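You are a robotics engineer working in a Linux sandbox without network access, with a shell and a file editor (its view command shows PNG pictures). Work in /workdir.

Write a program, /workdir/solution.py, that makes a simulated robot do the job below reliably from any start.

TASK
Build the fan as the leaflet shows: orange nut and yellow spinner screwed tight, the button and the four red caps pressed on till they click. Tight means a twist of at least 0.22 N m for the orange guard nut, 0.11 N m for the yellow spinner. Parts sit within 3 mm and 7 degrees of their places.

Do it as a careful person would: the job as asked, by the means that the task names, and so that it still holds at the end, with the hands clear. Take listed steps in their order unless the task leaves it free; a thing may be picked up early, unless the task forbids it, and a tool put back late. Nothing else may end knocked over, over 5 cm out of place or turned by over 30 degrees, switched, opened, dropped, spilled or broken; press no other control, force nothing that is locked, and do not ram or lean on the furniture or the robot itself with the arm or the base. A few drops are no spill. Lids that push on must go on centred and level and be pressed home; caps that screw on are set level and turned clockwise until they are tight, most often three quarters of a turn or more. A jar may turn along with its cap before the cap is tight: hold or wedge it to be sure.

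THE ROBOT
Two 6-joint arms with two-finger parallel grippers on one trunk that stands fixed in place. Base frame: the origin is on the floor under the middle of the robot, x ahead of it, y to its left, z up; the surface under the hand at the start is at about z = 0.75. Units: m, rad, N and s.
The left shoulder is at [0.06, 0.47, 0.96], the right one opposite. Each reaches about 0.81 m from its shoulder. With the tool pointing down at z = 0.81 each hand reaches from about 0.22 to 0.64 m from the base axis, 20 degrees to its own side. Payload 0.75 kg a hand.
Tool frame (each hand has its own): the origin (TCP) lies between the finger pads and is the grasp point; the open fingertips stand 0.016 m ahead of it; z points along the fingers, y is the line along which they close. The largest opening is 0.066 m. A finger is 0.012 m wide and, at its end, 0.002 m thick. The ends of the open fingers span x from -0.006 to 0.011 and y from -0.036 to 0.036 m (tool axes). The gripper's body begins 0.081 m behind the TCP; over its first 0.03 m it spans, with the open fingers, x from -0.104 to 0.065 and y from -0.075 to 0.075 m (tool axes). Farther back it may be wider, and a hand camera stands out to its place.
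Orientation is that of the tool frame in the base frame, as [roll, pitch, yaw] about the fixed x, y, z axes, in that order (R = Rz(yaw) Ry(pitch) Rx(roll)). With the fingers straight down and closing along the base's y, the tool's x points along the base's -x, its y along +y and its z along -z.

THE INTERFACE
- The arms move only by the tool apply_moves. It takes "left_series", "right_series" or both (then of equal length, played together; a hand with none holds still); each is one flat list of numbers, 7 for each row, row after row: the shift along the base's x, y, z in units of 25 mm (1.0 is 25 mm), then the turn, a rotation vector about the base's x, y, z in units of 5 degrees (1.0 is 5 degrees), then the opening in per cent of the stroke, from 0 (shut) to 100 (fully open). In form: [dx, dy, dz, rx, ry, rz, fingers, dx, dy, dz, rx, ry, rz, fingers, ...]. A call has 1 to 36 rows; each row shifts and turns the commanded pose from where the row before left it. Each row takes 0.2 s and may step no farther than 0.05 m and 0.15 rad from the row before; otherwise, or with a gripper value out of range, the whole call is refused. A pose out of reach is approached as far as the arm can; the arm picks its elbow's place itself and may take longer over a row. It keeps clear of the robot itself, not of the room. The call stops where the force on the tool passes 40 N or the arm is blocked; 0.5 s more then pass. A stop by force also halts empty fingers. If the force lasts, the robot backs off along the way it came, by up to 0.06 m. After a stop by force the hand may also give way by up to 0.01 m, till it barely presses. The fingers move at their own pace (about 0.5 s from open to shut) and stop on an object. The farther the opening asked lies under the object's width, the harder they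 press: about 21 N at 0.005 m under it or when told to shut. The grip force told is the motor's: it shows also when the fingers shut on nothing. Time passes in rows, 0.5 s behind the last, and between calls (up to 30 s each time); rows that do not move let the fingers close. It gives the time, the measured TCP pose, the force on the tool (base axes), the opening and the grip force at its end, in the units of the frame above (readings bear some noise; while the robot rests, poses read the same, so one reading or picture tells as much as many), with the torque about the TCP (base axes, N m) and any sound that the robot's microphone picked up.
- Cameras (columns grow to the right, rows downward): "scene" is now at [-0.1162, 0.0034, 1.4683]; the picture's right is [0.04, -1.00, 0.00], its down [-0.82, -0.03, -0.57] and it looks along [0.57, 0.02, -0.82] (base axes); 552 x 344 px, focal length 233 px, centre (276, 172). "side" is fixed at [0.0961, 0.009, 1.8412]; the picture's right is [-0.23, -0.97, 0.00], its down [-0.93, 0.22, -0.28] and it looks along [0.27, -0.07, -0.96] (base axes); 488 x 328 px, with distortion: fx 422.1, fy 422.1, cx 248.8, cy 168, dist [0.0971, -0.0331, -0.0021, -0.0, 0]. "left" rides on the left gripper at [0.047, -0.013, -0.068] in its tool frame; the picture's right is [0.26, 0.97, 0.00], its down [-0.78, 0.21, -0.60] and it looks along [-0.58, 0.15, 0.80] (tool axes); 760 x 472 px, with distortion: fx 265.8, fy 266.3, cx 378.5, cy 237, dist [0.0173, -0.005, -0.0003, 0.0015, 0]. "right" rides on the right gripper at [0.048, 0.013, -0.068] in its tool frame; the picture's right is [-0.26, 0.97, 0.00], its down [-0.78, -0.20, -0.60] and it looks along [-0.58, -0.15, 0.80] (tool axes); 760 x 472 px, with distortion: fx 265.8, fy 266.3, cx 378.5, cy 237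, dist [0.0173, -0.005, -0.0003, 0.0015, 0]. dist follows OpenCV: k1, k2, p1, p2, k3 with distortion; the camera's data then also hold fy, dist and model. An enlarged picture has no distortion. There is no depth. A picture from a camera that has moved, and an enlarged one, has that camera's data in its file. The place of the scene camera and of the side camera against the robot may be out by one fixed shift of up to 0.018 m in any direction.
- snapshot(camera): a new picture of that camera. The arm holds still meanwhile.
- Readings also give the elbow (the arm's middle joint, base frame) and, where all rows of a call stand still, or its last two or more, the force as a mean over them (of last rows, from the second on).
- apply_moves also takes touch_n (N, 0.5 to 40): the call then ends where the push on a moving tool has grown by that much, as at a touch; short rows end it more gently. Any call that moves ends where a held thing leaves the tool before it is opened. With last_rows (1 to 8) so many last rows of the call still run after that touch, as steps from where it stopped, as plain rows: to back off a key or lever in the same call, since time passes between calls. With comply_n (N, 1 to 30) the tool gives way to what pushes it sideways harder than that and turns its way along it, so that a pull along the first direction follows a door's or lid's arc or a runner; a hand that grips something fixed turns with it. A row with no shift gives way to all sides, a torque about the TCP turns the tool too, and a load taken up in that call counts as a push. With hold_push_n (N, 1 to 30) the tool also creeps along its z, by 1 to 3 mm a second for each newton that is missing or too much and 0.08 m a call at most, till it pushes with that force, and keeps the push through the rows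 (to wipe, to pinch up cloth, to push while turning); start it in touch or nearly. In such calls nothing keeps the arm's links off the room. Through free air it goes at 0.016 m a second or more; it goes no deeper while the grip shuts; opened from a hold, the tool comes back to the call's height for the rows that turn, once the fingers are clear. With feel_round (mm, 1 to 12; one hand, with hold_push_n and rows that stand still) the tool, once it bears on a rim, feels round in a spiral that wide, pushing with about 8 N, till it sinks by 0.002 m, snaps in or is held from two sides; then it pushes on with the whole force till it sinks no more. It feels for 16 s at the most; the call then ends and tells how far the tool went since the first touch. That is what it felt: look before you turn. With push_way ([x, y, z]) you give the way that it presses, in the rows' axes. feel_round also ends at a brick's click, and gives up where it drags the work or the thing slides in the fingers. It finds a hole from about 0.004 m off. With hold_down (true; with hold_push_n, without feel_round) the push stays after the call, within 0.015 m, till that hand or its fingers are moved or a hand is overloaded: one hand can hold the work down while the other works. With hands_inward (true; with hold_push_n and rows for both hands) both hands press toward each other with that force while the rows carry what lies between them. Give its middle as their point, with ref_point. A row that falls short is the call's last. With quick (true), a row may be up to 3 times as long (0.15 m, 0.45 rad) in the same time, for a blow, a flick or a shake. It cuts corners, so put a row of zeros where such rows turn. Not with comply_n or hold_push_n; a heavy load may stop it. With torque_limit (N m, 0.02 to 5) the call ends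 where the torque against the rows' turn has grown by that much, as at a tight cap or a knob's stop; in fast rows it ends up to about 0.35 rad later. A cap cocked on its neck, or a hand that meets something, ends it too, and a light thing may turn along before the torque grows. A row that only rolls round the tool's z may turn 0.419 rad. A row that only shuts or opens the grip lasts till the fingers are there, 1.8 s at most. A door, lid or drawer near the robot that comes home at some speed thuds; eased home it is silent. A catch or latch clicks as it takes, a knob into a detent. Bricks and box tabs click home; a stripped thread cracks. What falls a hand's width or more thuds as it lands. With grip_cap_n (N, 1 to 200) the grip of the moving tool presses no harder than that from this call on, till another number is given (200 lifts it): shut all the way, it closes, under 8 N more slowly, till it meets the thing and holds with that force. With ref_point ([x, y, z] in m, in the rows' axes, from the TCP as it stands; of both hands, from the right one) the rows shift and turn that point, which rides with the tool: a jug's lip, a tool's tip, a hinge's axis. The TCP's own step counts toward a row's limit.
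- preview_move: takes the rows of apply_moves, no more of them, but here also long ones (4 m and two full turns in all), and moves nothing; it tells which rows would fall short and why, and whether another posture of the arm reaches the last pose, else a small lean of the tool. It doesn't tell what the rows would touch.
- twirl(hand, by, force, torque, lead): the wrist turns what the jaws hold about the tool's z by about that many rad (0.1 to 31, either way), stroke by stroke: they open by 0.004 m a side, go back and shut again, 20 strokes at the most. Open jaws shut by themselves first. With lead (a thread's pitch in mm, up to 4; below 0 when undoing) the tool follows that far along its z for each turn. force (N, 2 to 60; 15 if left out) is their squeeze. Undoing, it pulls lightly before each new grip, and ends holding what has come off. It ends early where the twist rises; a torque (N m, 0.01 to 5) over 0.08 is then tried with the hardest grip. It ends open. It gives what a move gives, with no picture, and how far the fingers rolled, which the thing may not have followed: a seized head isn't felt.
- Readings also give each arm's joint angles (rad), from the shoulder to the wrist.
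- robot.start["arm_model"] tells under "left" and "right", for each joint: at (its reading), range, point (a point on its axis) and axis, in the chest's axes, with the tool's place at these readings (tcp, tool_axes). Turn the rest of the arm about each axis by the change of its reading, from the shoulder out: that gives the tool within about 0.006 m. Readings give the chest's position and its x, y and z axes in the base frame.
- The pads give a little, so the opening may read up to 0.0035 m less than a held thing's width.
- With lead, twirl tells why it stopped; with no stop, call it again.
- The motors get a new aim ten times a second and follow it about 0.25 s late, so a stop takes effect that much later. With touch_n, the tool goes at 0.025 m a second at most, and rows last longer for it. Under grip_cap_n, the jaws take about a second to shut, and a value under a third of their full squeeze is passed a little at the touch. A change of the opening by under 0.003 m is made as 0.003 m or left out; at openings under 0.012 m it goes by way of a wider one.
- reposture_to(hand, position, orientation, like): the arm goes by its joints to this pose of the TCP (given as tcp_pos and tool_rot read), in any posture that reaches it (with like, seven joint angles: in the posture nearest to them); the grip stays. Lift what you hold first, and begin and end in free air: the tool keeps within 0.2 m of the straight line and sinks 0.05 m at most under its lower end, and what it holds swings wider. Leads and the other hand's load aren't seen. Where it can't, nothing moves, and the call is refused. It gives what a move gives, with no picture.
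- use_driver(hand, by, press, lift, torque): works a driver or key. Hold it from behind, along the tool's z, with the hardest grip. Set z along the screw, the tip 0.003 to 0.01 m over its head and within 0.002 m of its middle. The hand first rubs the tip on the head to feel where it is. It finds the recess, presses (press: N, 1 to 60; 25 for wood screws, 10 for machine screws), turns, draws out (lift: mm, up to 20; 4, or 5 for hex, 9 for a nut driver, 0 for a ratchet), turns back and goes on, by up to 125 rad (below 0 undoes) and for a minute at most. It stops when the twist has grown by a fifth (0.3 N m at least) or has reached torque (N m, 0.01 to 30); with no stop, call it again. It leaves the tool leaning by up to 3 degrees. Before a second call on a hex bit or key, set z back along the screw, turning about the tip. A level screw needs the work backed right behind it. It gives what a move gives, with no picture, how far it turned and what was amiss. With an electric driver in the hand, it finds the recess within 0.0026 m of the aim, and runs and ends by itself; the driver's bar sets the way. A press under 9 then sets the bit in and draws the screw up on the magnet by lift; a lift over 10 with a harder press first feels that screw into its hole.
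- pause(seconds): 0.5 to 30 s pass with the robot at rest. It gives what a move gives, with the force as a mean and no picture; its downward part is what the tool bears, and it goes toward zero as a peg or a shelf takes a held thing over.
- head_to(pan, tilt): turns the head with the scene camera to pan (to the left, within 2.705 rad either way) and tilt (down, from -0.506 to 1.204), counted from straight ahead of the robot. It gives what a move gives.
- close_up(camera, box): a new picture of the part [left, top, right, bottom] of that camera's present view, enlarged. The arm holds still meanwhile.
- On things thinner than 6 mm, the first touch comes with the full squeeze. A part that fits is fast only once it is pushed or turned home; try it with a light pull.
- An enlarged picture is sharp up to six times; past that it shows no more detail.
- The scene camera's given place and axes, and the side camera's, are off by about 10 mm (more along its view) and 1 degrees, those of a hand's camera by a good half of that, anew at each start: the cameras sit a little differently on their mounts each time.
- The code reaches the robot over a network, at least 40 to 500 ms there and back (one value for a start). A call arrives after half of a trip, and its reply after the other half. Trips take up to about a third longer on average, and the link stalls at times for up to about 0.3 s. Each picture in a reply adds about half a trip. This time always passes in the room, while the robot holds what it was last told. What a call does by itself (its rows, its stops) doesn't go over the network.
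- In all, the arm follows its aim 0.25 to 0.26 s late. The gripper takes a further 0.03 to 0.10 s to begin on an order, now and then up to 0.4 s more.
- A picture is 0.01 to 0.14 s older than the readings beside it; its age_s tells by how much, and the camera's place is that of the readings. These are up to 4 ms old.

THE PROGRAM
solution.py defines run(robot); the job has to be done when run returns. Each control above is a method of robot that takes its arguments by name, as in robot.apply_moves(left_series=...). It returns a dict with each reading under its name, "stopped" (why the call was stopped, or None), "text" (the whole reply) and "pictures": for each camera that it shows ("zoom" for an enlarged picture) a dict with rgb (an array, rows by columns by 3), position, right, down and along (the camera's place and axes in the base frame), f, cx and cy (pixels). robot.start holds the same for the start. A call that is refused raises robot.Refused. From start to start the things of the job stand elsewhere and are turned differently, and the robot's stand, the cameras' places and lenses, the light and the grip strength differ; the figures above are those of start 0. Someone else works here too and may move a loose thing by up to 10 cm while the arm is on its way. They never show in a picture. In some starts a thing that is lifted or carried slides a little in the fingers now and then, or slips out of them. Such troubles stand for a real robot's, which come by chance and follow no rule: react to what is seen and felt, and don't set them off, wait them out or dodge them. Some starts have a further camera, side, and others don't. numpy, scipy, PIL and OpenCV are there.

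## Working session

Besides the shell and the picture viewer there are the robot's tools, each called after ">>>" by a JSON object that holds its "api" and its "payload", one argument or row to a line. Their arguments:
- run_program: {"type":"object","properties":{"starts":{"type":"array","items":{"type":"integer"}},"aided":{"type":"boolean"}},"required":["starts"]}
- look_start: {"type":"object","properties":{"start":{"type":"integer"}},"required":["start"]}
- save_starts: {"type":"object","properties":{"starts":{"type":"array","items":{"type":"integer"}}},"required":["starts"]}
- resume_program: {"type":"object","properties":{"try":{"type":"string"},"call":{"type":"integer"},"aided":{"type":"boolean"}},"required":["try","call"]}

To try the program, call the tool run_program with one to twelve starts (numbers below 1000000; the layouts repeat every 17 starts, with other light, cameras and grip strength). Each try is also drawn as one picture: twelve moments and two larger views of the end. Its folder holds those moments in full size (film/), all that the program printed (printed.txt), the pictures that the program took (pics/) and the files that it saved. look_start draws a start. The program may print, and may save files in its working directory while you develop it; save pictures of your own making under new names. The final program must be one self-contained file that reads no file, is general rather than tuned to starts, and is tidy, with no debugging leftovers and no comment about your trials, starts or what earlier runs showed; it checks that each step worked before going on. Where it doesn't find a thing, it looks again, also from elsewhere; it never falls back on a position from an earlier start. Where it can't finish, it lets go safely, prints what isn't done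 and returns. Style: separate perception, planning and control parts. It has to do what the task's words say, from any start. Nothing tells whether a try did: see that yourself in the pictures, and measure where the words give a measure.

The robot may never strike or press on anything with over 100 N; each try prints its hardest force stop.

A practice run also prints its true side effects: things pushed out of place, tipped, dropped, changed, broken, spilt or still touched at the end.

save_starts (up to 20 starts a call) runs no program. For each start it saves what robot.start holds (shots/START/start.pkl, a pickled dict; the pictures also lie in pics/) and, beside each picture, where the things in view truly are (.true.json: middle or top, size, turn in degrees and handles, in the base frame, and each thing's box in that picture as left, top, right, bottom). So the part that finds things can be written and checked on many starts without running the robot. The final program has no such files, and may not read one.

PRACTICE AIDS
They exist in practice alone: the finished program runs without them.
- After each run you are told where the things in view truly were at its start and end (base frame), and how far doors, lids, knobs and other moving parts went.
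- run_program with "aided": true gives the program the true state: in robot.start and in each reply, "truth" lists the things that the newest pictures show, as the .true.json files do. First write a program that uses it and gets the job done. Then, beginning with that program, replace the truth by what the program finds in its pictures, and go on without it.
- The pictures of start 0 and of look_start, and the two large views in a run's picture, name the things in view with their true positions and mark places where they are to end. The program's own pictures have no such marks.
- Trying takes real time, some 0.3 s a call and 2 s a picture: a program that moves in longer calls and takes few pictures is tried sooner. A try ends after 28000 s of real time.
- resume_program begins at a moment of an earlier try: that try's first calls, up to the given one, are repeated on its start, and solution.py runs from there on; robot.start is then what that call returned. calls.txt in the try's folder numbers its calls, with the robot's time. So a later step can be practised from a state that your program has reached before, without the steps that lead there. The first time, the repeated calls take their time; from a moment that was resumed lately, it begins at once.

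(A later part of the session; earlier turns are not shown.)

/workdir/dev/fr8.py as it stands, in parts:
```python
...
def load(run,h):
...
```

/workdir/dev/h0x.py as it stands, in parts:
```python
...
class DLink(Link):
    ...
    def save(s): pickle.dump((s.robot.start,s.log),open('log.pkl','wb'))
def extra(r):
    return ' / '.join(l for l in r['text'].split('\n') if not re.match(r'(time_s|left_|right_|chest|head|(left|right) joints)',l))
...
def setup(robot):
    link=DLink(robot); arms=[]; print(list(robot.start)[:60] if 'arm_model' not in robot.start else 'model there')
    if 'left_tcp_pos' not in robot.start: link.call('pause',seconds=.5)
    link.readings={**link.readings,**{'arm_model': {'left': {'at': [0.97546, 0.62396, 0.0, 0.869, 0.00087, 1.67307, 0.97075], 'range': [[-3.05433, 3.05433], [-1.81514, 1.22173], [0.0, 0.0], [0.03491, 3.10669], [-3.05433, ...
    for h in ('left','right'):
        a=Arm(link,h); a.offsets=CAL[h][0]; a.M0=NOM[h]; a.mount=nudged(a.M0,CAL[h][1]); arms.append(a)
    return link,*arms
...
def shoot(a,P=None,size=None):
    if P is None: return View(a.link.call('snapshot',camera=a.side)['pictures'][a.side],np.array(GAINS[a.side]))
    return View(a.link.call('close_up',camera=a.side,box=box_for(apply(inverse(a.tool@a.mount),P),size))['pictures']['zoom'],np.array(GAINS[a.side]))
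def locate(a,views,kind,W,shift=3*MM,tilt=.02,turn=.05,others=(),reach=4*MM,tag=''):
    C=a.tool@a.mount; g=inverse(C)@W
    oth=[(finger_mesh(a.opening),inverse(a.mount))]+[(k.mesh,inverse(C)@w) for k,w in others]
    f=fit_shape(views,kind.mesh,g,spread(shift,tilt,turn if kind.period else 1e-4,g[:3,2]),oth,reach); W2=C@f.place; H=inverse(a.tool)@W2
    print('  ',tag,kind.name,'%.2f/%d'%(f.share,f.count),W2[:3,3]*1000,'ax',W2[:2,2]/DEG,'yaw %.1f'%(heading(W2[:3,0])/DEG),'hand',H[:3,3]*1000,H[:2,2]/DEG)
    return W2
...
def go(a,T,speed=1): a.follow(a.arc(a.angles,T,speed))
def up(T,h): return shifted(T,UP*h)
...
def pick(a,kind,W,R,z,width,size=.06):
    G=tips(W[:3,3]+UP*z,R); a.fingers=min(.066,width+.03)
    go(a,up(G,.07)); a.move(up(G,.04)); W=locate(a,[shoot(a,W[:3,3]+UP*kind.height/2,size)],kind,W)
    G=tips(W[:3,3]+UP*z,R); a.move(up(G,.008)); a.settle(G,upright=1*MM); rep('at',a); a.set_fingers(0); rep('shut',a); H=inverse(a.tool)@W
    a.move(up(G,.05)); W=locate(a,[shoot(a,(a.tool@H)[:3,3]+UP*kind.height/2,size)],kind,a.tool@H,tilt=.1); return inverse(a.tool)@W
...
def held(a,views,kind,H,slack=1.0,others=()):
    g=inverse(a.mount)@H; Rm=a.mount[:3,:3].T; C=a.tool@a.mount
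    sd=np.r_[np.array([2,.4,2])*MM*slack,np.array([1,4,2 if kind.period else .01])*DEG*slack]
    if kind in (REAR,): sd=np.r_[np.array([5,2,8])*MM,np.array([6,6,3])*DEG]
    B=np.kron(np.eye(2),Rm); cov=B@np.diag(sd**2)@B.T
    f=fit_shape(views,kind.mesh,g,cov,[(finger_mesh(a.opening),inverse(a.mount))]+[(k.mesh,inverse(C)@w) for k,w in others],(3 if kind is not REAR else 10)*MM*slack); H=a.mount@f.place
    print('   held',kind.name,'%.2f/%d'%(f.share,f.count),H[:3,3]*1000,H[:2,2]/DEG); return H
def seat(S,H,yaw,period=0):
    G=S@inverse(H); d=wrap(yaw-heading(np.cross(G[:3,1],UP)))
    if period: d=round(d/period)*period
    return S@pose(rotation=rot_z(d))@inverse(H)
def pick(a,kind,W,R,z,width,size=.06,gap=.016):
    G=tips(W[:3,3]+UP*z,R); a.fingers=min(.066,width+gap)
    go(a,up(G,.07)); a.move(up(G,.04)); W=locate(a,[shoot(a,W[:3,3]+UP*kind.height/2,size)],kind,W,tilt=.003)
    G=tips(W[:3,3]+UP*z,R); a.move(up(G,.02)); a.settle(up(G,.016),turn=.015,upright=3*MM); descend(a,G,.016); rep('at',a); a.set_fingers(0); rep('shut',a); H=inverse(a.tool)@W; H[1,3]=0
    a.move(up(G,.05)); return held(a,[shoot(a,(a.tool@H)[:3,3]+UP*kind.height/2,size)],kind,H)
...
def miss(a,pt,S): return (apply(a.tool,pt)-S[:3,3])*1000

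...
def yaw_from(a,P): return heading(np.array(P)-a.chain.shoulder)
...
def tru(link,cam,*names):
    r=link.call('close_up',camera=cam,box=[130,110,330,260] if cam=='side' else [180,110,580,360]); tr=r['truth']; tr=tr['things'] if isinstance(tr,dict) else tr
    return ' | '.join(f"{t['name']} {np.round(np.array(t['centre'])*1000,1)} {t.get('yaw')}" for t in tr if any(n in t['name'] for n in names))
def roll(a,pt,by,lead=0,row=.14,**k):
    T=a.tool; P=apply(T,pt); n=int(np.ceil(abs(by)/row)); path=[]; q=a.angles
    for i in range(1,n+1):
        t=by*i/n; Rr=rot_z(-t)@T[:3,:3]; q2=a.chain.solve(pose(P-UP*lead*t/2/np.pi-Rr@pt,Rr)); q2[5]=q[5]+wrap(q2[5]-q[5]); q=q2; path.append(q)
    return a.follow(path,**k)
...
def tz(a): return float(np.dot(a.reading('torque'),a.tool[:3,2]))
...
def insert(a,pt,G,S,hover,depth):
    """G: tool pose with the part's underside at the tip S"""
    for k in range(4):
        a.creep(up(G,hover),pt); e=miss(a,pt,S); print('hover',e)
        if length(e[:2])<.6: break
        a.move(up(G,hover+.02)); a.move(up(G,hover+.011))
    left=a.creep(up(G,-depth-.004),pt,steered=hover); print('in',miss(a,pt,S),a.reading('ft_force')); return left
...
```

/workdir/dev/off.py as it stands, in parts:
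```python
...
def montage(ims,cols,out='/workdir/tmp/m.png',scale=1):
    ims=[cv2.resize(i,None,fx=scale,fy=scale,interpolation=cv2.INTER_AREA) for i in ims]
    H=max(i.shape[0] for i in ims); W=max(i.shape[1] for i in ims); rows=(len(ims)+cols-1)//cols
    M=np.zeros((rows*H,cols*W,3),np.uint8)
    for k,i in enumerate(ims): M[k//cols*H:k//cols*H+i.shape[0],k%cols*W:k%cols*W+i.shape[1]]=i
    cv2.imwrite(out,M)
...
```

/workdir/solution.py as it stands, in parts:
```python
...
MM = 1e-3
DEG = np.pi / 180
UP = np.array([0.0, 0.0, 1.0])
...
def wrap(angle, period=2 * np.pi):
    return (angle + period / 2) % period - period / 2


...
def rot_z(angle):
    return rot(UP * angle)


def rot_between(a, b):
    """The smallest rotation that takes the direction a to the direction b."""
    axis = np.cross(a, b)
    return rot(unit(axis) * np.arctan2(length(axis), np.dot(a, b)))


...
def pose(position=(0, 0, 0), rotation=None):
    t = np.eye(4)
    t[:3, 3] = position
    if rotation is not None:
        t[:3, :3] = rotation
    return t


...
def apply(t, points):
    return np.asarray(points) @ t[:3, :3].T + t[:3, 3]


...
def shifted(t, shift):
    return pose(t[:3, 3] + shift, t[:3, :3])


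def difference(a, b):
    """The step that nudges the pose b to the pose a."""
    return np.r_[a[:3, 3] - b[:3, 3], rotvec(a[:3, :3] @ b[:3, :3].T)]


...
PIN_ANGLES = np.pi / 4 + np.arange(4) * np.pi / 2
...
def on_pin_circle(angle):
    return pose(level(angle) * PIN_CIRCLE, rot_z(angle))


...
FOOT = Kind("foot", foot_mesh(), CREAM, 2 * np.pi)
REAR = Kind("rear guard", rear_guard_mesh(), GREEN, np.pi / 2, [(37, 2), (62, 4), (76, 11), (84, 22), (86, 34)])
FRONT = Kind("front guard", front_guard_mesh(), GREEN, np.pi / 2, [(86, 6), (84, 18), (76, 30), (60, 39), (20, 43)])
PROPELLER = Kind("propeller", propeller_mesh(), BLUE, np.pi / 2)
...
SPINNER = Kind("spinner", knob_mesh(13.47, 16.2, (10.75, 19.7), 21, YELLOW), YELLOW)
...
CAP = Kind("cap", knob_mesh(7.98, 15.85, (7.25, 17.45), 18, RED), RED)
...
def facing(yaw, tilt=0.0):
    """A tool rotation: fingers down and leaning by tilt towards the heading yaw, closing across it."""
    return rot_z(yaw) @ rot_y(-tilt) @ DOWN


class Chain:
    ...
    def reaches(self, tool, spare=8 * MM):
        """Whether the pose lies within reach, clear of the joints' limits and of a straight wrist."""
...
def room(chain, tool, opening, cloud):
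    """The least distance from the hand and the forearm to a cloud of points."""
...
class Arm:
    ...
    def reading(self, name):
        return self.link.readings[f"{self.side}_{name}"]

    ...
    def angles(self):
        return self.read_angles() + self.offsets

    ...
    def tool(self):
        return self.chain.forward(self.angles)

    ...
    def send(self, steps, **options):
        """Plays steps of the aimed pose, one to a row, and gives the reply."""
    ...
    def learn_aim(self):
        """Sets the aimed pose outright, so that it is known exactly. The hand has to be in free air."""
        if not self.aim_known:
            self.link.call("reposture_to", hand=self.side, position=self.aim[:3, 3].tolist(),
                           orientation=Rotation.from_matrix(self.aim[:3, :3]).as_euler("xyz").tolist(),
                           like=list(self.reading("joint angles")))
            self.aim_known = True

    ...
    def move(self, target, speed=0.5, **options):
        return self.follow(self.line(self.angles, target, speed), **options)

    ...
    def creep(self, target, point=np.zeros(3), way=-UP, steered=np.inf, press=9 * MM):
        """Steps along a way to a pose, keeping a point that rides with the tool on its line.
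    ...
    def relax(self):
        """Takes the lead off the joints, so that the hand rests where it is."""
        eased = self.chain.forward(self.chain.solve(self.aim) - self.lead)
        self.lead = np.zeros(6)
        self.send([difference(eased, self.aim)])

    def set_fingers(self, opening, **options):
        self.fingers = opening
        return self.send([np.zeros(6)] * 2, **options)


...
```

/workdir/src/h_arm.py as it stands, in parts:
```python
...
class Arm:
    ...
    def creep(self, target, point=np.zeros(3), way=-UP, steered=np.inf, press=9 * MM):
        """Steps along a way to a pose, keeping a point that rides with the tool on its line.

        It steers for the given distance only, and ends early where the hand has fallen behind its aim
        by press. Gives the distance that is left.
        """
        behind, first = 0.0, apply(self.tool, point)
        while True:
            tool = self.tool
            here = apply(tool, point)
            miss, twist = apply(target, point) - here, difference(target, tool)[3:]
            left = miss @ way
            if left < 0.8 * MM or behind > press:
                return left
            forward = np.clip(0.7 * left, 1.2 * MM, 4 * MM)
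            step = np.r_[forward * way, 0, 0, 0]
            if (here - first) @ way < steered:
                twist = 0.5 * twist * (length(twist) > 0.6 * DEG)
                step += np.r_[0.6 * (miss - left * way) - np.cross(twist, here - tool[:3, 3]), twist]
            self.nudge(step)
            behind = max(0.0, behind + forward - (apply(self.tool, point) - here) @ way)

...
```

>>> {"api": "resume_program", "payload": {
  "try": "runs/042_start16",
  "call": 657,
  "aided": true
}}

```text
start 16: the program ran to its end; ended at 981 s after 43 calls; force stops 0; side effects: fan spinner is still touched; picture: runs/043_start16/film.png
truly, at the start (base frame, m): fan foot with motor middle [0.456, 0.011, 0.835], turned -90.0 degrees; rear guard middle [0.5, 0.31, 0.785], turned -90.0 degrees; blue propeller middle [0.37, 0.165, 0.771], turned -90.0 degrees; front guard middle [0.539, -0.327, 0.785], turned -7.0 degrees; black push button middle [0.328, -0.014, 0.766], turned 74.0 degrees; orange guard nut middle [0.607, -0.137, 0.763], turned 80.0 degrees; yellow spinner middle [0.35, -0.153, 0.768], turned 159.0 degrees; red guard cap middle [0.313, 0.028, 0.766], turned 91.0 degrees; red guard cap middle [0.387, -0.426, 0.759], turned 113.0 degrees; red guard cap middle [0.376, -0.272, 0.766], turned -94.0 degrees; red guard cap middle [0.306, -0.22, 0.766], turned -36.0 degrees; fan parts board middle [0.445, 0.01, 0.754], turned -90.0 degrees; desk fan leaflet middle [0.753, -0.025, 0.883], turned -90.0 degrees
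truly, at the end (base frame, m): fan foot with motor middle [0.376, -0.038, 0.836], turned -112.0 degrees; rear guard middle [0.402, -0.051, 0.881], turned -113.0 degrees; blue propeller middle [0.402, -0.051, 0.889], turned -112.0 degrees; front guard middle [0.539, -0.327, 0.785], turned -7.0 degrees; black push button middle [0.31, -0.012, 0.789], turned 115.0 degrees; orange guard nut middle [0.402, -0.051, 0.863], turned 65.0 degrees; yellow spinner middle [0.402, -0.052, 0.914], turned 169.0 degrees; red guard cap middle [0.327, -0.331, 0.766], turned 62.0 degrees; red guard cap middle [0.387, -0.426, 0.759], turned 113.0 degrees; red guard cap middle [0.376, -0.272, 0.766], turned -94.0 degrees; red guard cap middle [0.306, -0.22, 0.766], turned -36.0 degrees; fan parts board middle [0.445, 0.01, 0.754], turned -90.0 degrees; desk fan leaflet middle [0.753, -0.025, 0.883], turned -90.0 degrees
model there
-0.12122621058450803 31.5
[(-0.33, 2), (-0.45, 20), (-0.13, 42), (-0.24, 58), (-0.37, 68)] fan foot with motor [374. -36. 836.] -110.0 | blue propeller [402. -48. 889.] -110.0 | yellow spinner [401. -48. 914.] 171.0
[(-0.39, 79), (-0.55, 86), (-0.6, 100), (-0.78, 116), (-0.76, 124)] fan foot with motor [375. -36. 836.] -111.0 | blue propeller [402. -48. 889.] -110.0 | yellow spinner [402. -48. 914.] 170.0
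[(-0.69, 147), (-0.45, 164), (-0.45, 184), (-0.43, 196), (-0.51, 211)] fan foot with motor [375. -36. 836.] -111.0 | blue propeller [402. -48. 889.] -111.0 | yellow spinner [402. -49. 914.] 170.0
[(-0.19, 232), (-0.37, 248), (-0.34, 262), (-0.34, 276), (-0.33, 295)] fan foot with motor [376. -37. 836.] -111.0 | blue propeller [402. -49. 889.] -111.0 | yellow spinner [402. -49. 914.] 170.0
[(-0.35, 304), (-0.43, 321), (-0.44, 332), (-0.49, 348), (-0.48, 363)] fan foot with motor [375. -37. 836.] -112.0 | blue propeller [402. -50. 889.] -111.0 | yellow spinner [402. -50. 914.] 169.0
[(-0.45, 376), (-0.46, 393), (-0.48, 412), (-0.51, 417), (-0.48, 431)] fan foot with motor [376. -38. 836.] -112.0 | blue propeller [402. -50. 889.] -112.0 | yellow spinner [402. -51. 914.] 169.0
[(-0.13, 466), (-0.17, 477), (-0.07, 498), (-0.17, 505), (-0.19, 522)] fan foot with motor [376. -38. 836.] -112.0 | blue propeller [402. -51. 889.] -112.0 | yellow spinner [402. -52. 914.] 169.0
```

```bash
cd /workdir; cat > dev/p12.py <<'E'
def run(robot):
    link,L,R=setup(robot); R.fingers=0
    try:
        R.set_fingers(.045); R.move(up(R.tool,.005)); R.learn_aim(); N=pose([.401,-.047,.900]); top=.8722+.028
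        N=locate(R,[shoot(R,N[:3,3],.08)],SPINNER,N,tilt=.003,reach=6*MM)
        G=pose([*N[:2,3],top+.005+.016],rot_between(R.tool[:3,2],-UP)@R.tool[:3,:3])@pose([-.002,0,0]); R.move(up(G,.03)); R.move(up(G,.012)); R.creep(G); R.relax()
        R.set_fingers(0,grip_cap_n=200); q0=R.angles[5]; print(tz(R),R.reading('finger_force'),R.tool[:3,3]*1e3,tru(link,'right','spinner','foot'))
        for k in range(5):
            out=[]
            for j in range(5):
                r=R.roll(.01); out.append((round(tz(R),2),round((R.angles[5]-q0)*1e3),*(['heard'] if 'heard' in r['text'] else [])))
            print(out,R.tool[:3,3]*1e3,tru(link,'right','spinner','foot'))
    finally: link.save()
E
cat src/* dev/h0x.py dev/p12.py > solution.py
```

```text
(no output)
```

>>> {"api": "resume_program", "payload": {
  "try": "runs/042_start16",
  "call": 657,
  "aided": true
}}

```text
start 16: the program ran to its end; ended at 980 s after 42 calls; force stops 0; side effects: fan spinner is still touched; picture: runs/044_start16/film.png
truly, at the start (base frame, m): fan foot with motor middle [0.456, 0.011, 0.835], turned -90.0 degrees; rear guard middle [0.5, 0.31, 0.785], turned -90.0 degrees; blue propeller middle [0.37, 0.165, 0.771], turned -90.0 degrees; front guard middle [0.539, -0.327, 0.785], turned -7.0 degrees; black push button middle [0.328, -0.014, 0.766], turned 74.0 degrees; orange guard nut middle [0.607, -0.137, 0.763], turned 80.0 degrees; yellow spinner middle [0.35, -0.153, 0.768], turned 159.0 degrees; red guard cap middle [0.313, 0.028, 0.766], turned 91.0 degrees; red guard cap middle [0.387, -0.426, 0.759], turned 113.0 degrees; red guard cap middle [0.376, -0.272, 0.766], turned -94.0 degrees; red guard cap middle [0.306, -0.22, 0.766],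 turned -36.0 degrees; fan parts board middle [0.445, 0.01, 0.754], turned -90.0 degrees; desk fan leaflet middle [0.753, -0.025, 0.883], turned -90.0 degrees
truly, at the end (base frame, m): fan foot with motor middle [0.374, -0.037, 0.835], turned -111.0 degrees; rear guard middle [0.402, -0.048, 0.88], turned -112.0 degrees; blue propeller middle [0.401, -0.049, 0.888], turned -111.0 degrees; front guard middle [0.539, -0.327, 0.785], turned -7.0 degrees; black push button middle [0.308, -0.013, 0.788], turned 117.0 degrees; orange guard nut middle [0.401, -0.048, 0.862], turned 66.0 degrees; yellow spinner middle [0.401, -0.048, 0.913], turned 170.0 degrees; red guard cap middle [0.328, -0.331, 0.766], turned 62.0 degrees; red guard cap middle [0.387, -0.426, 0.759], turned 113.0 degrees; red guard cap middle [0.376, -0.272, 0.766], turned -94.0 degrees; red guard cap middle [0.306, -0.22, 0.766], turned -36.0 degrees; fan parts board middle [0.445, 0.01, 0.754], turned -90.0 degrees; desk fan leaflet middle [0.753, -0.025, 0.883], turned -90.0 degrees
model there
    spinner 0.62/163 [401.2 -47.6 899.9] ax [0.  0.1] yaw 0.0 hand [-4.   1.9 23.7] [ 0.5 -0.4]
-0.020063656088682894 33.0 [403.  -49.9 920.8] fan foot with motor [374. -36. 836.] -110.0 | yellow spinner [401. -48. 914.] 171.0
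[(-0.13, 3), (-0.25, 8), (-0.22, 15), (-0.3, 22), (-0.42, 33)] [402.8 -50.3 920.7] fan foot with motor [374. -37. 836.] -111.0 | yellow spinner [401. -49. 913.] 171.0
[(-0.42, 41), (-0.5, 52), (-0.44, 55), (-0.41, 69), (-0.43, 80)] [403.2 -50.4 920.5] fan foot with motor [374. -37. 835.] -111.0 | yellow spinner [401. -48. 913.] 171.0
[(-0.41, 89), (-0.46, 101), (-0.52, 110), (-0.52, 118), (-0.54, 129)] [403.1 -50.4 920.5] fan foot with motor [374. -37. 835.] -111.0 | yellow spinner [401. -48. 913.] 171.0
[(-0.55, 136), (-0.57, 143), (-0.59, 150), (-0.6, 164), (-0.56, 171)] [402.8 -50.4 920.5] fan foot with motor [374. -37. 835.] -111.0 | yellow spinner [401. -48. 913.] 171.0
[(-0.6, 185), (-0.62, 190), (-0.62, 204), (-0.58, 214), (-0.58, 219)] [402.6 -50.4 920.5] fan foot with motor [374. -37. 835.] -111.0 | yellow spinner [401. -48. 913.] 170.0
```

```bash
cd /workdir; tail -1 runs/044_start16/calls.txt; cat > dev/p12.py <<'E'
def run(robot):
    link,L,R=setup(robot); R.fingers=0
    try:
        q0=R.angles[5]
        for s in (-1,-1,-1,-1,1,1,1,1,1):
            out=[]
            for j in range(6):
                r=R.roll(.03*s); out.append((round(tz(R),2),round((R.angles[5]-q0)*1e3),*(['heard'] if 'heard' in r['text'] else [])))
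            print(out,tru(link,'right','spinner'))
    finally: link.save()
E
cat src/* dev/h0x.py dev/p12.py > solution.py
```

```text
699 979.5 s close_up
```

>>> {"api": "resume_program", "payload": {
  "try": "runs/044_start16",
  "call": 699,
  "aided": true
}}

```text
start 16: the program ran to its end; ended at 1043 s after 63 calls; force stops 0; side effects: fan spinner is still touched; picture: runs/045_start16/film.png
truly, at the start (base frame, m): fan foot with motor middle [0.456, 0.011, 0.835], turned -90.0 degrees; rear guard middle [0.5, 0.31, 0.785], turned -90.0 degrees; blue propeller middle [0.37, 0.165, 0.771], turned -90.0 degrees; front guard middle [0.539, -0.327, 0.785], turned -7.0 degrees; black push button middle [0.328, -0.014, 0.766], turned 74.0 degrees; orange guard nut middle [0.607, -0.137, 0.763], turned 80.0 degrees; yellow spinner middle [0.35, -0.153, 0.768], turned 159.0 degrees; red guard cap middle [0.313, 0.028, 0.766], turned 91.0 degrees; red guard cap middle [0.387, -0.426, 0.759], turned 113.0 degrees; red guard cap middle [0.376, -0.272, 0.766], turned -94.0 degrees; red guard cap middle [0.306, -0.22, 0.766], turned -36.0 degrees; fan parts board middle [0.445, 0.01, 0.754], turned -90.0 degrees; desk fan leaflet middle [0.753, -0.025, 0.883], turned -90.0 degrees
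truly, at the end (base frame, m): fan foot with motor middle [0.374, -0.037, 0.835], turned -111.0 degrees; rear guard middle [0.401, -0.048, 0.88], turned -112.0 degrees; blue propeller middle [0.401, -0.049, 0.888], turned -111.0 degrees; front guard middle [0.539, -0.327, 0.785], turned -7.0 degrees; black push button middle [0.308, -0.013, 0.788], turned 117.0 degrees; orange guard nut middle [0.401, -0.048, 0.862], turned 66.0 degrees; yellow spinner middle [0.401, -0.048, 0.913], turned 170.0 degrees; red guard cap middle [0.327, -0.331, 0.766], turned 62.0 degrees; red guard cap middle [0.387, -0.426, 0.759], turned 113.0 degrees; red guard cap middle [0.376, -0.272, 0.766], turned -94.0 degrees; red guard cap middle [0.306, -0.22, 0.766], turned -36.0 degrees; fan parts board middle [0.445, 0.01, 0.754], turned -90.0 degrees; desk fan leaflet middle [0.753, -0.025, 0.883], turned -90.0 degrees
model there
[(0.11, 2), (0.33, -19), (0.34, -43), (0.34, -80), (0.34, -110), (0.32, -139)] yellow spinner [401. -48. 913.] 177.0
[(0.27, -169), (0.35, -195), (0.29, -228), (0.25, -265), (0.25, -293), (0.24, -319)] yellow spinner [401. -48. 913.] -174.0
[(0.23, -349), (0.12, -385), (0.24, -413), (0.21, -447), (0.17, -473), (0.14, -502)] yellow spinner [401. -48. 913.] -164.0
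[(0.18, -532), (0.15, -569), (0.17, -597), (0.17, -625), (0.12, -653), (0.13, -686)] yellow spinner [401. -49. 914.] -154.0
[(-0.11, -677), (-0.13, -646), (-0.09, -612), (-0.11, -581), (-0.13, -551), (-0.13, -522)] yellow spinner [401. -49. 913.] -164.0
[(-0.16, -495), (-0.18, -466), (-0.18, -438), (-0.24, -410), (-0.22, -379), (-0.27, -345)] yellow spinner [401. -48. 913.] -174.0
[(-0.24, -314), (-0.26, -288), (-0.27, -258), (-0.29, -221), (-0.34, -195), (-0.35, -167)] yellow spinner [401. -48. 913.] 176.0
[(-0.38, -138), (-0.3, -111), (-0.32, -75), (-0.58, -57), (-0.61, -29), (-0.61, 7)] yellow spinner [401. -48. 913.] 170.0
[(-0.59, 33), (-0.53, 65), (-0.52, 94), (-0.51, 126), (-0.47, 156), (-0.44, 190)] yellow spinner [401. -48. 913.] 170.0
```

```bash
cd /workdir; tail -1 runs/045_start16/calls.txt; sed -i 's/twist = 0.5 \* twist \* (length(twist) > 0.6 \* DEG)/twist = 0.5 * twist * (np.abs(twist) > np.array([0.5, 0.5, 0.15]) * DEG)/' src/h_arm.py; cat > dev/p16.py <<'E'
def run(robot):
    link,L,R=setup(robot); R.fingers=0
    try:
        R.set_fingers(.045); R.move(shifted(R.tool,[-.01,-.01,.05])); R.learn_aim(); go(R,pose([.35,-.3,1.0],facing(.5)))
        F=pose([.401,-.048,.756],rot_z(158*DEG)); B=F@pose([0,0,.095]); P=F@pose([0,0,.117],rot_z(1*DEG)); Sp=F@pose([0,0,.145]); t=12*DEG
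        W=pose([.539,-.327,.757],rot_z(-7.3*DEG)); y=yaw_from(R,F[:3,3]); y0=yaw_from(R,W[:3,3]); d=wrap(158*DEG+7.3*DEG-(y-y0),np.pi/2); print('d',d/DEG)
        H=pick(R,FRONT,W,facing(y0-d/2,t),.046,.04,.3); R.move(shifted(R.tool,[-.04,0,.17])); pt=H[:3,3]
        S=B@pose([0,0,.0548]); G=seat(S,H,y,np.pi/2); go(R,up(G,.045),.7); R.creep(up(G,.018),pt)
        v=[shoot(R)]; H=held(R,v,FRONT,H,1); pt=H[:3,3]; Fr=R.tool@H
        B=locate(R,v,REAR,B,others=[(PROPELLER,P),(FRONT,Fr),(FOOT,F)],tilt=.005,shift=5*MM); S=B@pose([0,0,.0548]); G=seat(S,H,y,np.pi/2)
        insert(R,pt,G,S,.005,.0128); print(difference(R.tool,G)[3:]/DEG); shoot(R); print(R.angles,tru(link,'right','guard','foot')); shoot(L,S[:3,3],.22)
    finally: link.save()
E
cat src/* dev/h0x.py dev/p16.py > solution.py
```

```text
762 1042.5 s close_up
```

>>> {"api": "resume_program", "payload": {
  "try": "runs/045_start16",
  "call": 762,
  "aided": true
}}

```text
start 16: the program ran to its end; ended at 1123 s after 63 calls; force stops 0; side effects: fan front is still touched; picture: runs/046_start16/film.png
truly, at the start (base frame, m): fan foot with motor middle [0.456, 0.011, 0.835], turned -90.0 degrees; rear guard middle [0.5, 0.31, 0.785], turned -90.0 degrees; blue propeller middle [0.37, 0.165, 0.771], turned -90.0 degrees; front guard middle [0.539, -0.327, 0.785], turned -7.0 degrees; black push button middle [0.328, -0.014, 0.766], turned 74.0 degrees; orange guard nut middle [0.607, -0.137, 0.763], turned 80.0 degrees; yellow spinner middle [0.35, -0.153, 0.768], turned 159.0 degrees; red guard cap middle [0.313, 0.028, 0.766], turned 91.0 degrees; red guard cap middle [0.387, -0.426, 0.759], turned 113.0 degrees; red guard cap middle [0.376, -0.272, 0.766], turned -94.0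 degrees; red guard cap middle [0.306, -0.22, 0.766], turned -36.0 degrees; fan parts board middle [0.445, 0.01, 0.754], turned -90.0 degrees; desk fan leaflet middle [0.753, -0.025, 0.883], turned -90.0 degrees
truly, at the end (base frame, m): fan foot with motor middle [0.374, -0.037, 0.835], turned -111.0 degrees; rear guard middle [0.401, -0.048, 0.88], turned -112.0 degrees; blue propeller middle [0.401, -0.049, 0.888], turned -111.0 degrees; front guard middle [0.402, -0.048, 0.922], turned 68.0 degrees; black push button middle [0.308, -0.013, 0.788], turned 117.0 degrees; orange guard nut middle [0.401, -0.048, 0.862], turned 66.0 degrees; yellow spinner middle [0.401, -0.048, 0.913], turned 170.0 degrees; red guard cap middle [0.327, -0.331, 0.766], turned 62.0 degrees; red guard cap middle [0.387, -0.426, 0.759], turned 113.0 degrees; red guard cap middle [0.376, -0.272, 0.766], turned -94.0 degrees; red guard cap middle [0.306, -0.22, 0.766], turned -36.0 degrees; fan parts board middle [0.445, 0.01, 0.754], turned -90.0 degrees; desk fan leaflet middle [0.753, -0.025, 0.883], turned -90.0 degrees
truly, parts that move: clothes peg jaw turns from 0 (shut) to 18 (open) degrees: -0 at the start, -0 to -0 on the way, -0 at the end; clothes peg jaw turns from 0 (shut) to 18 (open) degrees: -0 at the start, -0 to -0 on the way, -0 at the end; clothes peg jaw turns from 0 (shut) to 18 (open) degrees: -0 at the start, -0 to -0 on the way, -0 at the end
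model there
d 40.86317077946909
    front guard 0.61/223 [ 537.3 -327.4  757.7] ax [-0.   0.3] yaw -7.1 hand [17.3 -2.3 96.2] [-12.2   0.4]
at [1.4 0.5 0.4]
   held front guard 0.66/185 [12.8 -0.1 60.8] [-12.    0.1]
   held front guard 0.66/188 [12.8 -0.1 60.8] [-12.   0.]
    rear guard 0.55/124 [401.4 -48.5 850.4] ax [-0.1  0.1] yaw 158.1 hand [ 27.8  -1.3 132.6] [-11.7   0.3]
hover [-0.7  0.2  5.7]
hover [ 0.6 -0.8  5.6]
hover [ 0.  -1.4  3.5]
hover [ 0.1 -0.3  5.6]
in [  1.1   1.  -12.7] [6.7, 5.7, 10.1]
[ 0.7 -0.6  0.1]
[ 0.9  0.5  1.2  0.1  1.2 -0.4] fan foot with motor [374. -37. 835.] -111.0 | rear guard [401. -48. 880.] -112.0 | front guard [402. -48. 922.] 68.0 | orange guard nut [401. -48. 862.] 66.0 | red guard cap [ 327. -331.  766.] 62.0 | red guard cap [ 387. -426.  759.] 113.0 | red guard cap [ 376. -272.  766.] -94.0 | red guard cap [ 306. -220.  766.] -36.0
```

```bash
cd /workdir; tail -1 runs/046_start16/calls.txt; cat > dev/p17.py <<'E'
def run(robot):
    link,L,R=setup(robot); R.fingers=0
    try:
        R.set_fingers(.06); R.move(shifted(R.tool,[-.01,-.01,.04])); R.learn_aim(); go(R,pose([.3,-.3,1.0],facing(.5)))
        F=pose([.4014,-.0485,.7555],rot_z(158*DEG)); B=F@pose([0,0,.095]); Fr=B@pose([0,0,.0421]); cloud=np.vstack([apply(Fr,FRONT.cloud),apply(F,FOOT.cloud)])
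        for k,(W,t) in enumerate(((pose([.376,-.272,.757]),20),(pose([.306,-.22,.757]),12),(pose([.327,-.331,.757]),0),(pose([.387,-.426,.75]),0))):
            pin=(2,3,0,1)[k]; t*=DEG
            H=pick(R,CAP,W,facing(yaw_from(R,W[:3,3]),t),.007,.016,.05); R.move(up(R.tool,.17)); pt=H[:3,3]
            S=B@on_pin_circle(PIN_ANGLES[pin])@pose([0,0,.0548]); y0=yaw_from(R,S[:3,3])
            opts=[(room(R.chain,up(seat(S,H,y0+d),-.009),.022,cloud)-.002*abs(d),y0+d) for d in np.arange(-2,2,.1) if R.chain.reaches(up(seat(S,H,y0+d),.025))]
            r,y=max(opts); print('room',r*1e3,(y-y0)/DEG); G=seat(S,H,y); go(R,up(G,.075),.7); R.move(up(G,.025)); R.creep(up(G,.012),pt)
            v=[shoot(R),shoot(R,S[:3,3],.06)]; H=held(R,v[1:],CAP,H,.5); pt=H[:3,3]; C=R.tool@H
            Fr2=locate(R,v,FRONT,Fr,others=[(CAP,C),(REAR,B)],tilt=.005); B2=locate(R,v,REAR,B,others=[(FRONT,Fr2),(CAP,C)],tilt=.005)
            S=B2@on_pin_circle(PIN_ANGLES[pin])@pose([0,0,.0548]); S2=Fr2@on_pin_circle(PIN_ANGLES[pin])@pose([0,0,.0127]); print('pin',S[:3,3]*1e3,S2[:3,3]*1e3); G=seat(S,H,y)
            insert(R,pt,G,S,.005,.0088)
            for j in range(12):
                r=R.send([np.r_[0,0,-5*MM,0,0,0]]); print('  push',miss(R,pt,S),R.reading('ft_force'),extra(r)[-40:] if 'heard' in r['text'] else '')
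                if 'heard' in r['text']: break
            R.send([np.r_[0,0,10*MM,0,0,0]]*((j+4)//2)); held(R,[shoot(R,S[:3,3],.06)],CAP,H); R.set_fingers(.024); R.move(up(G,.08)); print(tru(link,'right','foot'))
    finally: link.save()
E
cat src/* dev/h0x.py dev/p17.py > solution.py
```

```text
825 1122.9 s close_up
```

>>> {"api": "resume_program", "payload": {
  "try": "runs/046_start16",
  "call": 825,
  "aided": true
}}

```text
start 16: the program ran to its end; ended at 1472 s after 245 calls; force stops 1, the hardest at 45 N; side effects: none; picture: runs/047_start16/film.png
truly, at the start (base frame, m): fan foot with motor middle [0.456, 0.011, 0.835], turned -90.0 degrees; rear guard middle [0.5, 0.31, 0.785], turned -90.0 degrees; blue propeller middle [0.37, 0.165, 0.771], turned -90.0 degrees; front guard middle [0.539, -0.327, 0.785], turned -7.0 degrees; black push button middle [0.328, -0.014, 0.766], turned 74.0 degrees; orange guard nut middle [0.607, -0.137, 0.763], turned 80.0 degrees; yellow spinner middle [0.35, -0.153, 0.768], turned 159.0 degrees; red guard cap middle [0.313, 0.028, 0.766], turned 91.0 degrees; red guard cap middle [0.387, -0.426, 0.759], turned 113.0 degrees; red guard cap middle [0.376, -0.272, 0.766], turned -94.0 degrees; red guard cap middle [0.306, -0.22, 0.766], turned -36.0 degrees; fan parts board middle [0.445, 0.01, 0.754], turned -90.0 degrees; desk fan leaflet middle [0.753, -0.025, 0.883], turned -90.0 degrees
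truly, at the end (base frame, m): fan foot with motor middle [0.35, -0.059, 0.835], turned -115.0 degrees; rear guard middle [0.376, -0.072, 0.88], turned -116.0 degrees; blue propeller middle [0.376, -0.072, 0.888], turned -115.0 degrees; front guard middle [0.376, -0.072, 0.922], turned 64.0 degrees; black push button middle [0.285, -0.03, 0.788], turned 113.0 degrees; orange guard nut middle [0.376, -0.072, 0.862], turned 62.0 degrees; yellow spinner middle [0.376, -0.072, 0.913], turned 166.0 degrees; red guard cap middle [0.283, -0.105, 0.908], turned 45.0 degrees; red guard cap middle [0.404, -0.204, 0.766], turned -145.0 degrees; red guard cap middle [0.47, -0.04, 0.908], turned -84.0 degrees; red guard cap middle [0.294, 0.004, 0.788], turned -162.0 degrees; fan parts board middle [0.445, 0.011, 0.754], turned -90.0 degrees; desk fan leaflet middle [0.753, -0.025, 0.883], turned -90.0 degrees
truly, parts that move: clothes peg jaw turns from 0 (shut) to 18 (open) degrees: -0 at the start, -0 to -0 on the way, -0 at the end; clothes peg jaw turns from 0 (shut) to 18 (open) degrees: -0 at the start, -0 to -0 on the way, -0 at the end; clothes peg jaw turns from 0 (shut) to 18 (open) degrees: -0 at the start, -0 to -0 on the way, -0 at the end; tumble dryer water tank slides from 0 (shut) to 200 (open) mm: 0 at the start, 0 to 0 on the way, 0 at the end
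motor [375. -39. 835.] -110.0
    cap 1.00/291 [ 327.2 -331.6  757.9] ax [-0.  -0.1] yaw -0.0 hand [ 4.3 -1.1 55.3] [ 0.1 -0. ]
at [ 0.  -0.5  0.4]
   held cap 1.00/188 [ 3.3 -0.2 23.3] [0.1 0.7]
room 3.6831276608425996 -34.37746770784932
   held cap 0.99/185 [ 3.4 -0.2 23.1] [-0.2  0.5]
    front guard 0.70/92 [402.4 -49.9 893.2] ax [-0.3  0. ] yaw 159.7 hand [-96.2  -0.6  48.2] [-0.1  0.9]
    rear guard 0.69/184 [401.9 -49.3 850.8] ax [-0.2 -0.1] yaw 159.7 hand [-95.6  -0.4  90.6] [-0.1  0.8]
pin [311.7 -90.8 905.2] [312.4 -91.2 905.5]
hover [-2.9  2.   5.7]
hover [ 1.7 -1.   5.7]
hover [-0.3 -0.   7. ]
in [-0.   0.2 -8.2] [0.4, -0.2, 18.0]
  push [ 0.2  0.4 -8.4] [-1.9, -2.8, 21.9] 
  push [ 1.   0.7 -9.6] [-3.2, -4.7, 27.3] 
  push [  1.6   1.3 -11.8] [-4.0, -7.5, 27.3] 
  push [  2.9   1.6 -15.1] [-4.9, -8.2, 27.8] 
  push [  3.    1.8 -15.3] [-5.3, -7.6, 34.7] 
  push [  2.5   1.7 -15.1] [-2.9, -3.1, -2.2] 
  push [  2.6   1.8 -15.2] [0.7, 1.5, 7.7] 
  push [  2.7   1.8 -15.2] [0.5, 0.3, 13.5] 
  push [  2.9   2.  -15.3] [-2.0, -2.6, 18.2] 
  push [  3.1   2.  -15.3] [-4.0, -5.9, 24.2] 
  push [  3.3   2.1 -15.3] [-4.3, -6.9, 30.9] 
  push [  3.5   2.3 -15.3] [-5.6, -8.5, 36.1] 
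   held cap 1.00/174 [ 6.9 -0.1 15.9] [-6.1  1.1]
fan foot with motor [356. -52. 835.] -108.0
    cap 1.00/289 [ 385.9 -426.2  750. ] ax [ 0.  -0.1] yaw 0.0 hand [ 2.9 -0.7 57. ] [0.6 0.1]
at [-2.1 -0.8 -1.1]
   held cap 1.00/170 [ 1.2 -0.1 21.8] [1.  0.3]
room 2.7987537638217512 68.75493541569895
   held cap 0.92/152 [ 1.4 -0.  21.4] [1.8 0.3]
    front guard 0.02/2 [405.3 -47.1 895.4] ax [0. 0.] yaw 158.1 hand [-97.3   1.   42.9] [0.8 0.2]
    rear guard 0.04/7 [397.3 -48.  849.3] ax [-0.  0.] yaw 157.9 hand [-99.7   8.7  89. ] [0.7 0.2]
pin [ 435.8 -139.2  904.2] [ 444.1 -138.1  908.1]
hover [-0.4  0.5  4.4]
in [ 1.8  0.1 -7.2] [5.1, 0.8, 14.8]
  push [ 2.8  0.7 -7.3] [2.2, 1.0, 18.3] 
  push [ 4.4  0.6 -7.5] [2.2, 0.6, 21.4] 
  push [  6.1  -0.3 -12.4] [3.1, 0.6, 21.7] 
  push [  7.2  -0.6 -12.6] [3.5, 1.1, 25.9] 
  push [  8.5  -0.8 -12.8] [4.3, -0.5, 30.7] 
  push [ 13.7  -2.1 -13.5] [3.1, -2.4, 32.0] 
  push [ 16.6  -2.8 -14.1] [2.0, -3.1, 34.7] 
  push [ 19.1  -7.5 -36. ] [10.2, -0.2, 19.5] 
  push [ 21.8  -6.6 -37.8] [9.0, -0.2, 20.6] 
  push [ 23.3  -6.7 -39.3] [10.8, -0.8, 23.1] 
  push [ 25.   -8.2 -43.4] [9.6, -1.6, 22.1] 
  push [ 26.9  -9.1 -47.6] [10.6, -1.2, 23.8] 
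   held cap 0.98/128 [ 1.3  0.1 22.1] [-1.3 -1.1]
fan foot with motor [350. -59. 835.] -115.0
```

```bash
cd /workdir; head -42 runs/047_start16/printed.txt | cut -c1-140; python - <<'E'
import pickle
st,log=pickle.load(open('/workdir/runs/047_start16/log.pkl','rb'))
for i,(n,k,r) in enumerate(log):
    if 'heard' in r['text'] or r.get('stopped'): print(i,[l for l in r['text'].split('\n') if 'heard' in l or 'stopped' in l], [x for x in r if 'left' not in x and 'right' not in x])
E
```

```text
model there
    cap 1.00/316 [ 375.2 -272.6  757.1] ax [-0.1  0.1] yaw 0.0 hand [ 1.4  1.  53.8] [-18.7   0.1]
at [-0.3  0.7 -0.1]
   held cap 1.00/191 [ 6.3 -0.1 21.5] [-19.4   0.3]
room -3.552713678800501e-15 1.0177774980683254e-13
   held cap 0.95/170 [ 6.2 -0.1 21.6] [-19.    0.2]
    front guard 0.80/303 [401.7 -49.  891.6] ax [-0.4 -0.1] yaw 158.3 hand [100.7  38.6  15.6] [-19.2   0.6]
    rear guard 0.77/226 [401.2 -49.2 849.6] ax [0.  0.1] yaw 158.3 hand [115.5  38.5  55. ] [-19.6   0.5]
pin [492.1 -10.  904.3] [492.6 -10.  905. ]
hover [ 1.   1.1 10.6]
hover [-0.7  1.5  3.9]
hover [-0.3 -0.8  3.5]
hover [-1.1  0.   4.4]
in [ 2.2  2.6 -7.4] [7.9, 10.0, 9.8]
  push [ 2.   2.7 -8.6] [7.0, 7.8, 11.5] p / stops so far: 1, the hardest at 40 N
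   held cap 0.83/137 [ 6.2 -0.1 21.4] [-18.3   0.3]
fan foot with motor [375. -39. 835.] -109.0
    cap 1.00/310 [ 305.3 -220.7  757.9] ax [-0.3  0.1] yaw 0.0 hand [ 3.3  0.2 54.6] [-11.4   0.4]
at [ 0.1 -0.1 -0.3]
   held cap 1.00/194 [ 5.1 -0.1 23.3] [-11.2   0.3]
room -3.552713678800501e-15 1.0177774980683254e-13
   held cap 0.99/187 [ 5.1 -0.1 23.3] [-11.    0.3]
    front guard 0.52/192 [401.3 -49.7 892.4] ax [-0.1  0.3] yaw 159.8 hand [ 68.1 -80.6  36.4] [-11.    0.3]
    rear guard 0.46/230 [398.1 -51.3 854.6] ax [ 0.3 -0.3] yaw 158.4 hand [ 78.1 -78.8  73. ] [-10.7  -0.2]
pin [359.   39.3 910.1] [359.8  40.2 904.6]
hover [1.1 0.7 4.8]
hover [ 0.9 -0.7  3.3]
hover [-0.7 -0.2  3.2]
hover [ 1.8 -0.7  4.5]
in [  1.    1.1 -12.6] [10.0, 16.6, 5.1]
  push [  1.1   1.4 -12.8] [8.0, 13.3, 6.4] 
  push [  1.3   1.8 -12.9] [6.6, 10.5, 9.4] 
  push [  2.    2.3 -13.3] [5.8, 9.8, 12.8] 
  push [  2.5   4.4 -13.7] [4.5, 8.0, 14.2] 
  push [  2.8   5.5 -13.7] [4.7, 7.6, 17.0] 
  push [  3.1   6.9 -13.8] [4.1, 8.3, 17.5] 
  push [  3.8   8.4 -14.1] [3.2, 6.1, 19.0] 
  push [  4.2  10.8 -14.5] [5.5, 9.6, 22.1] 
  push [  5.   13.2 -15. ] [5.1, 8.8, 23.9] 
  push [  5.4  15.2 -15.4] [6.1, 12.2, 25.8] 
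  push [  5.9  17.4 -15.7] [6.1, 11.2, 28.3] 
  push [  6.9  20.1 -16.3] [8.0, 15.0, 30.2] 
57 ['heard: snap'] ['stopped', 'text', 'time_s', 'chest position', 'chest axes', 'head pan, tilt', 'heard', 'stops so far', 'truth', 'pictures']
127 ['heard: thud'] ['stopped', 'text', 'time_s', 'chest position', 'chest axes', 'head pan, tilt', 'heard', 'stops so far', 'truth', 'pictures']
174 ['heard: snap'] ['stopped', 'text', 'time_s', 'chest position', 'chest axes', 'head pan, tilt', 'heard', 'stops so far', 'truth', 'pictures']
182 ['stopped in row 1 (right hand): the force on the tool passed its limit at 45 N (the readings are from after the stop); the commanded pose is now the measured one'] ['stopped', 'text', 'time_s', 'chest position', 'chest axes', 'head pan, tilt', 'stops so far', 'truth', 'pictures']
242 ['heard: thud'] ['stopped', 'text', 'time_s', 'chest position', 'chest axes', 'head pan, tilt', 'heard', 'stops so far', 'truth', 'pictures']
```

```bash
cd /workdir; python - <<'E'
exec(open('/workdir/dev/off.py').read())
st,log=pickle.load(open('runs/047_start16/log.pkl','rb'))
idx=[i for i,(n,k,r) in enumerate(log) if n=='snapshot']
ims=[]
for i in idx[:3]:
    ims.append(list(log[i+1][2]['pictures'].values())[0]['rgb'][::-1,::-1,::-1])
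z=[i for i,(n,k,r) in enumerate(log) if n=='close_up' and idx[1]+2<i][0]
ims.append(log[z][2]['pictures']['zoom']['rgb'][::-1,::-1,::-1])
ims.append(log[idx[1]][2]['pictures']['right']['rgb'][::-1,::-1,::-1]); ims.append(log[idx[2]][2]['pictures']['right']['rgb'][::-1,::-1,::-1])
montage([np.ascontiguousarray(i) for i in ims],3,scale=.6)
E
```

```text
(no output)
```

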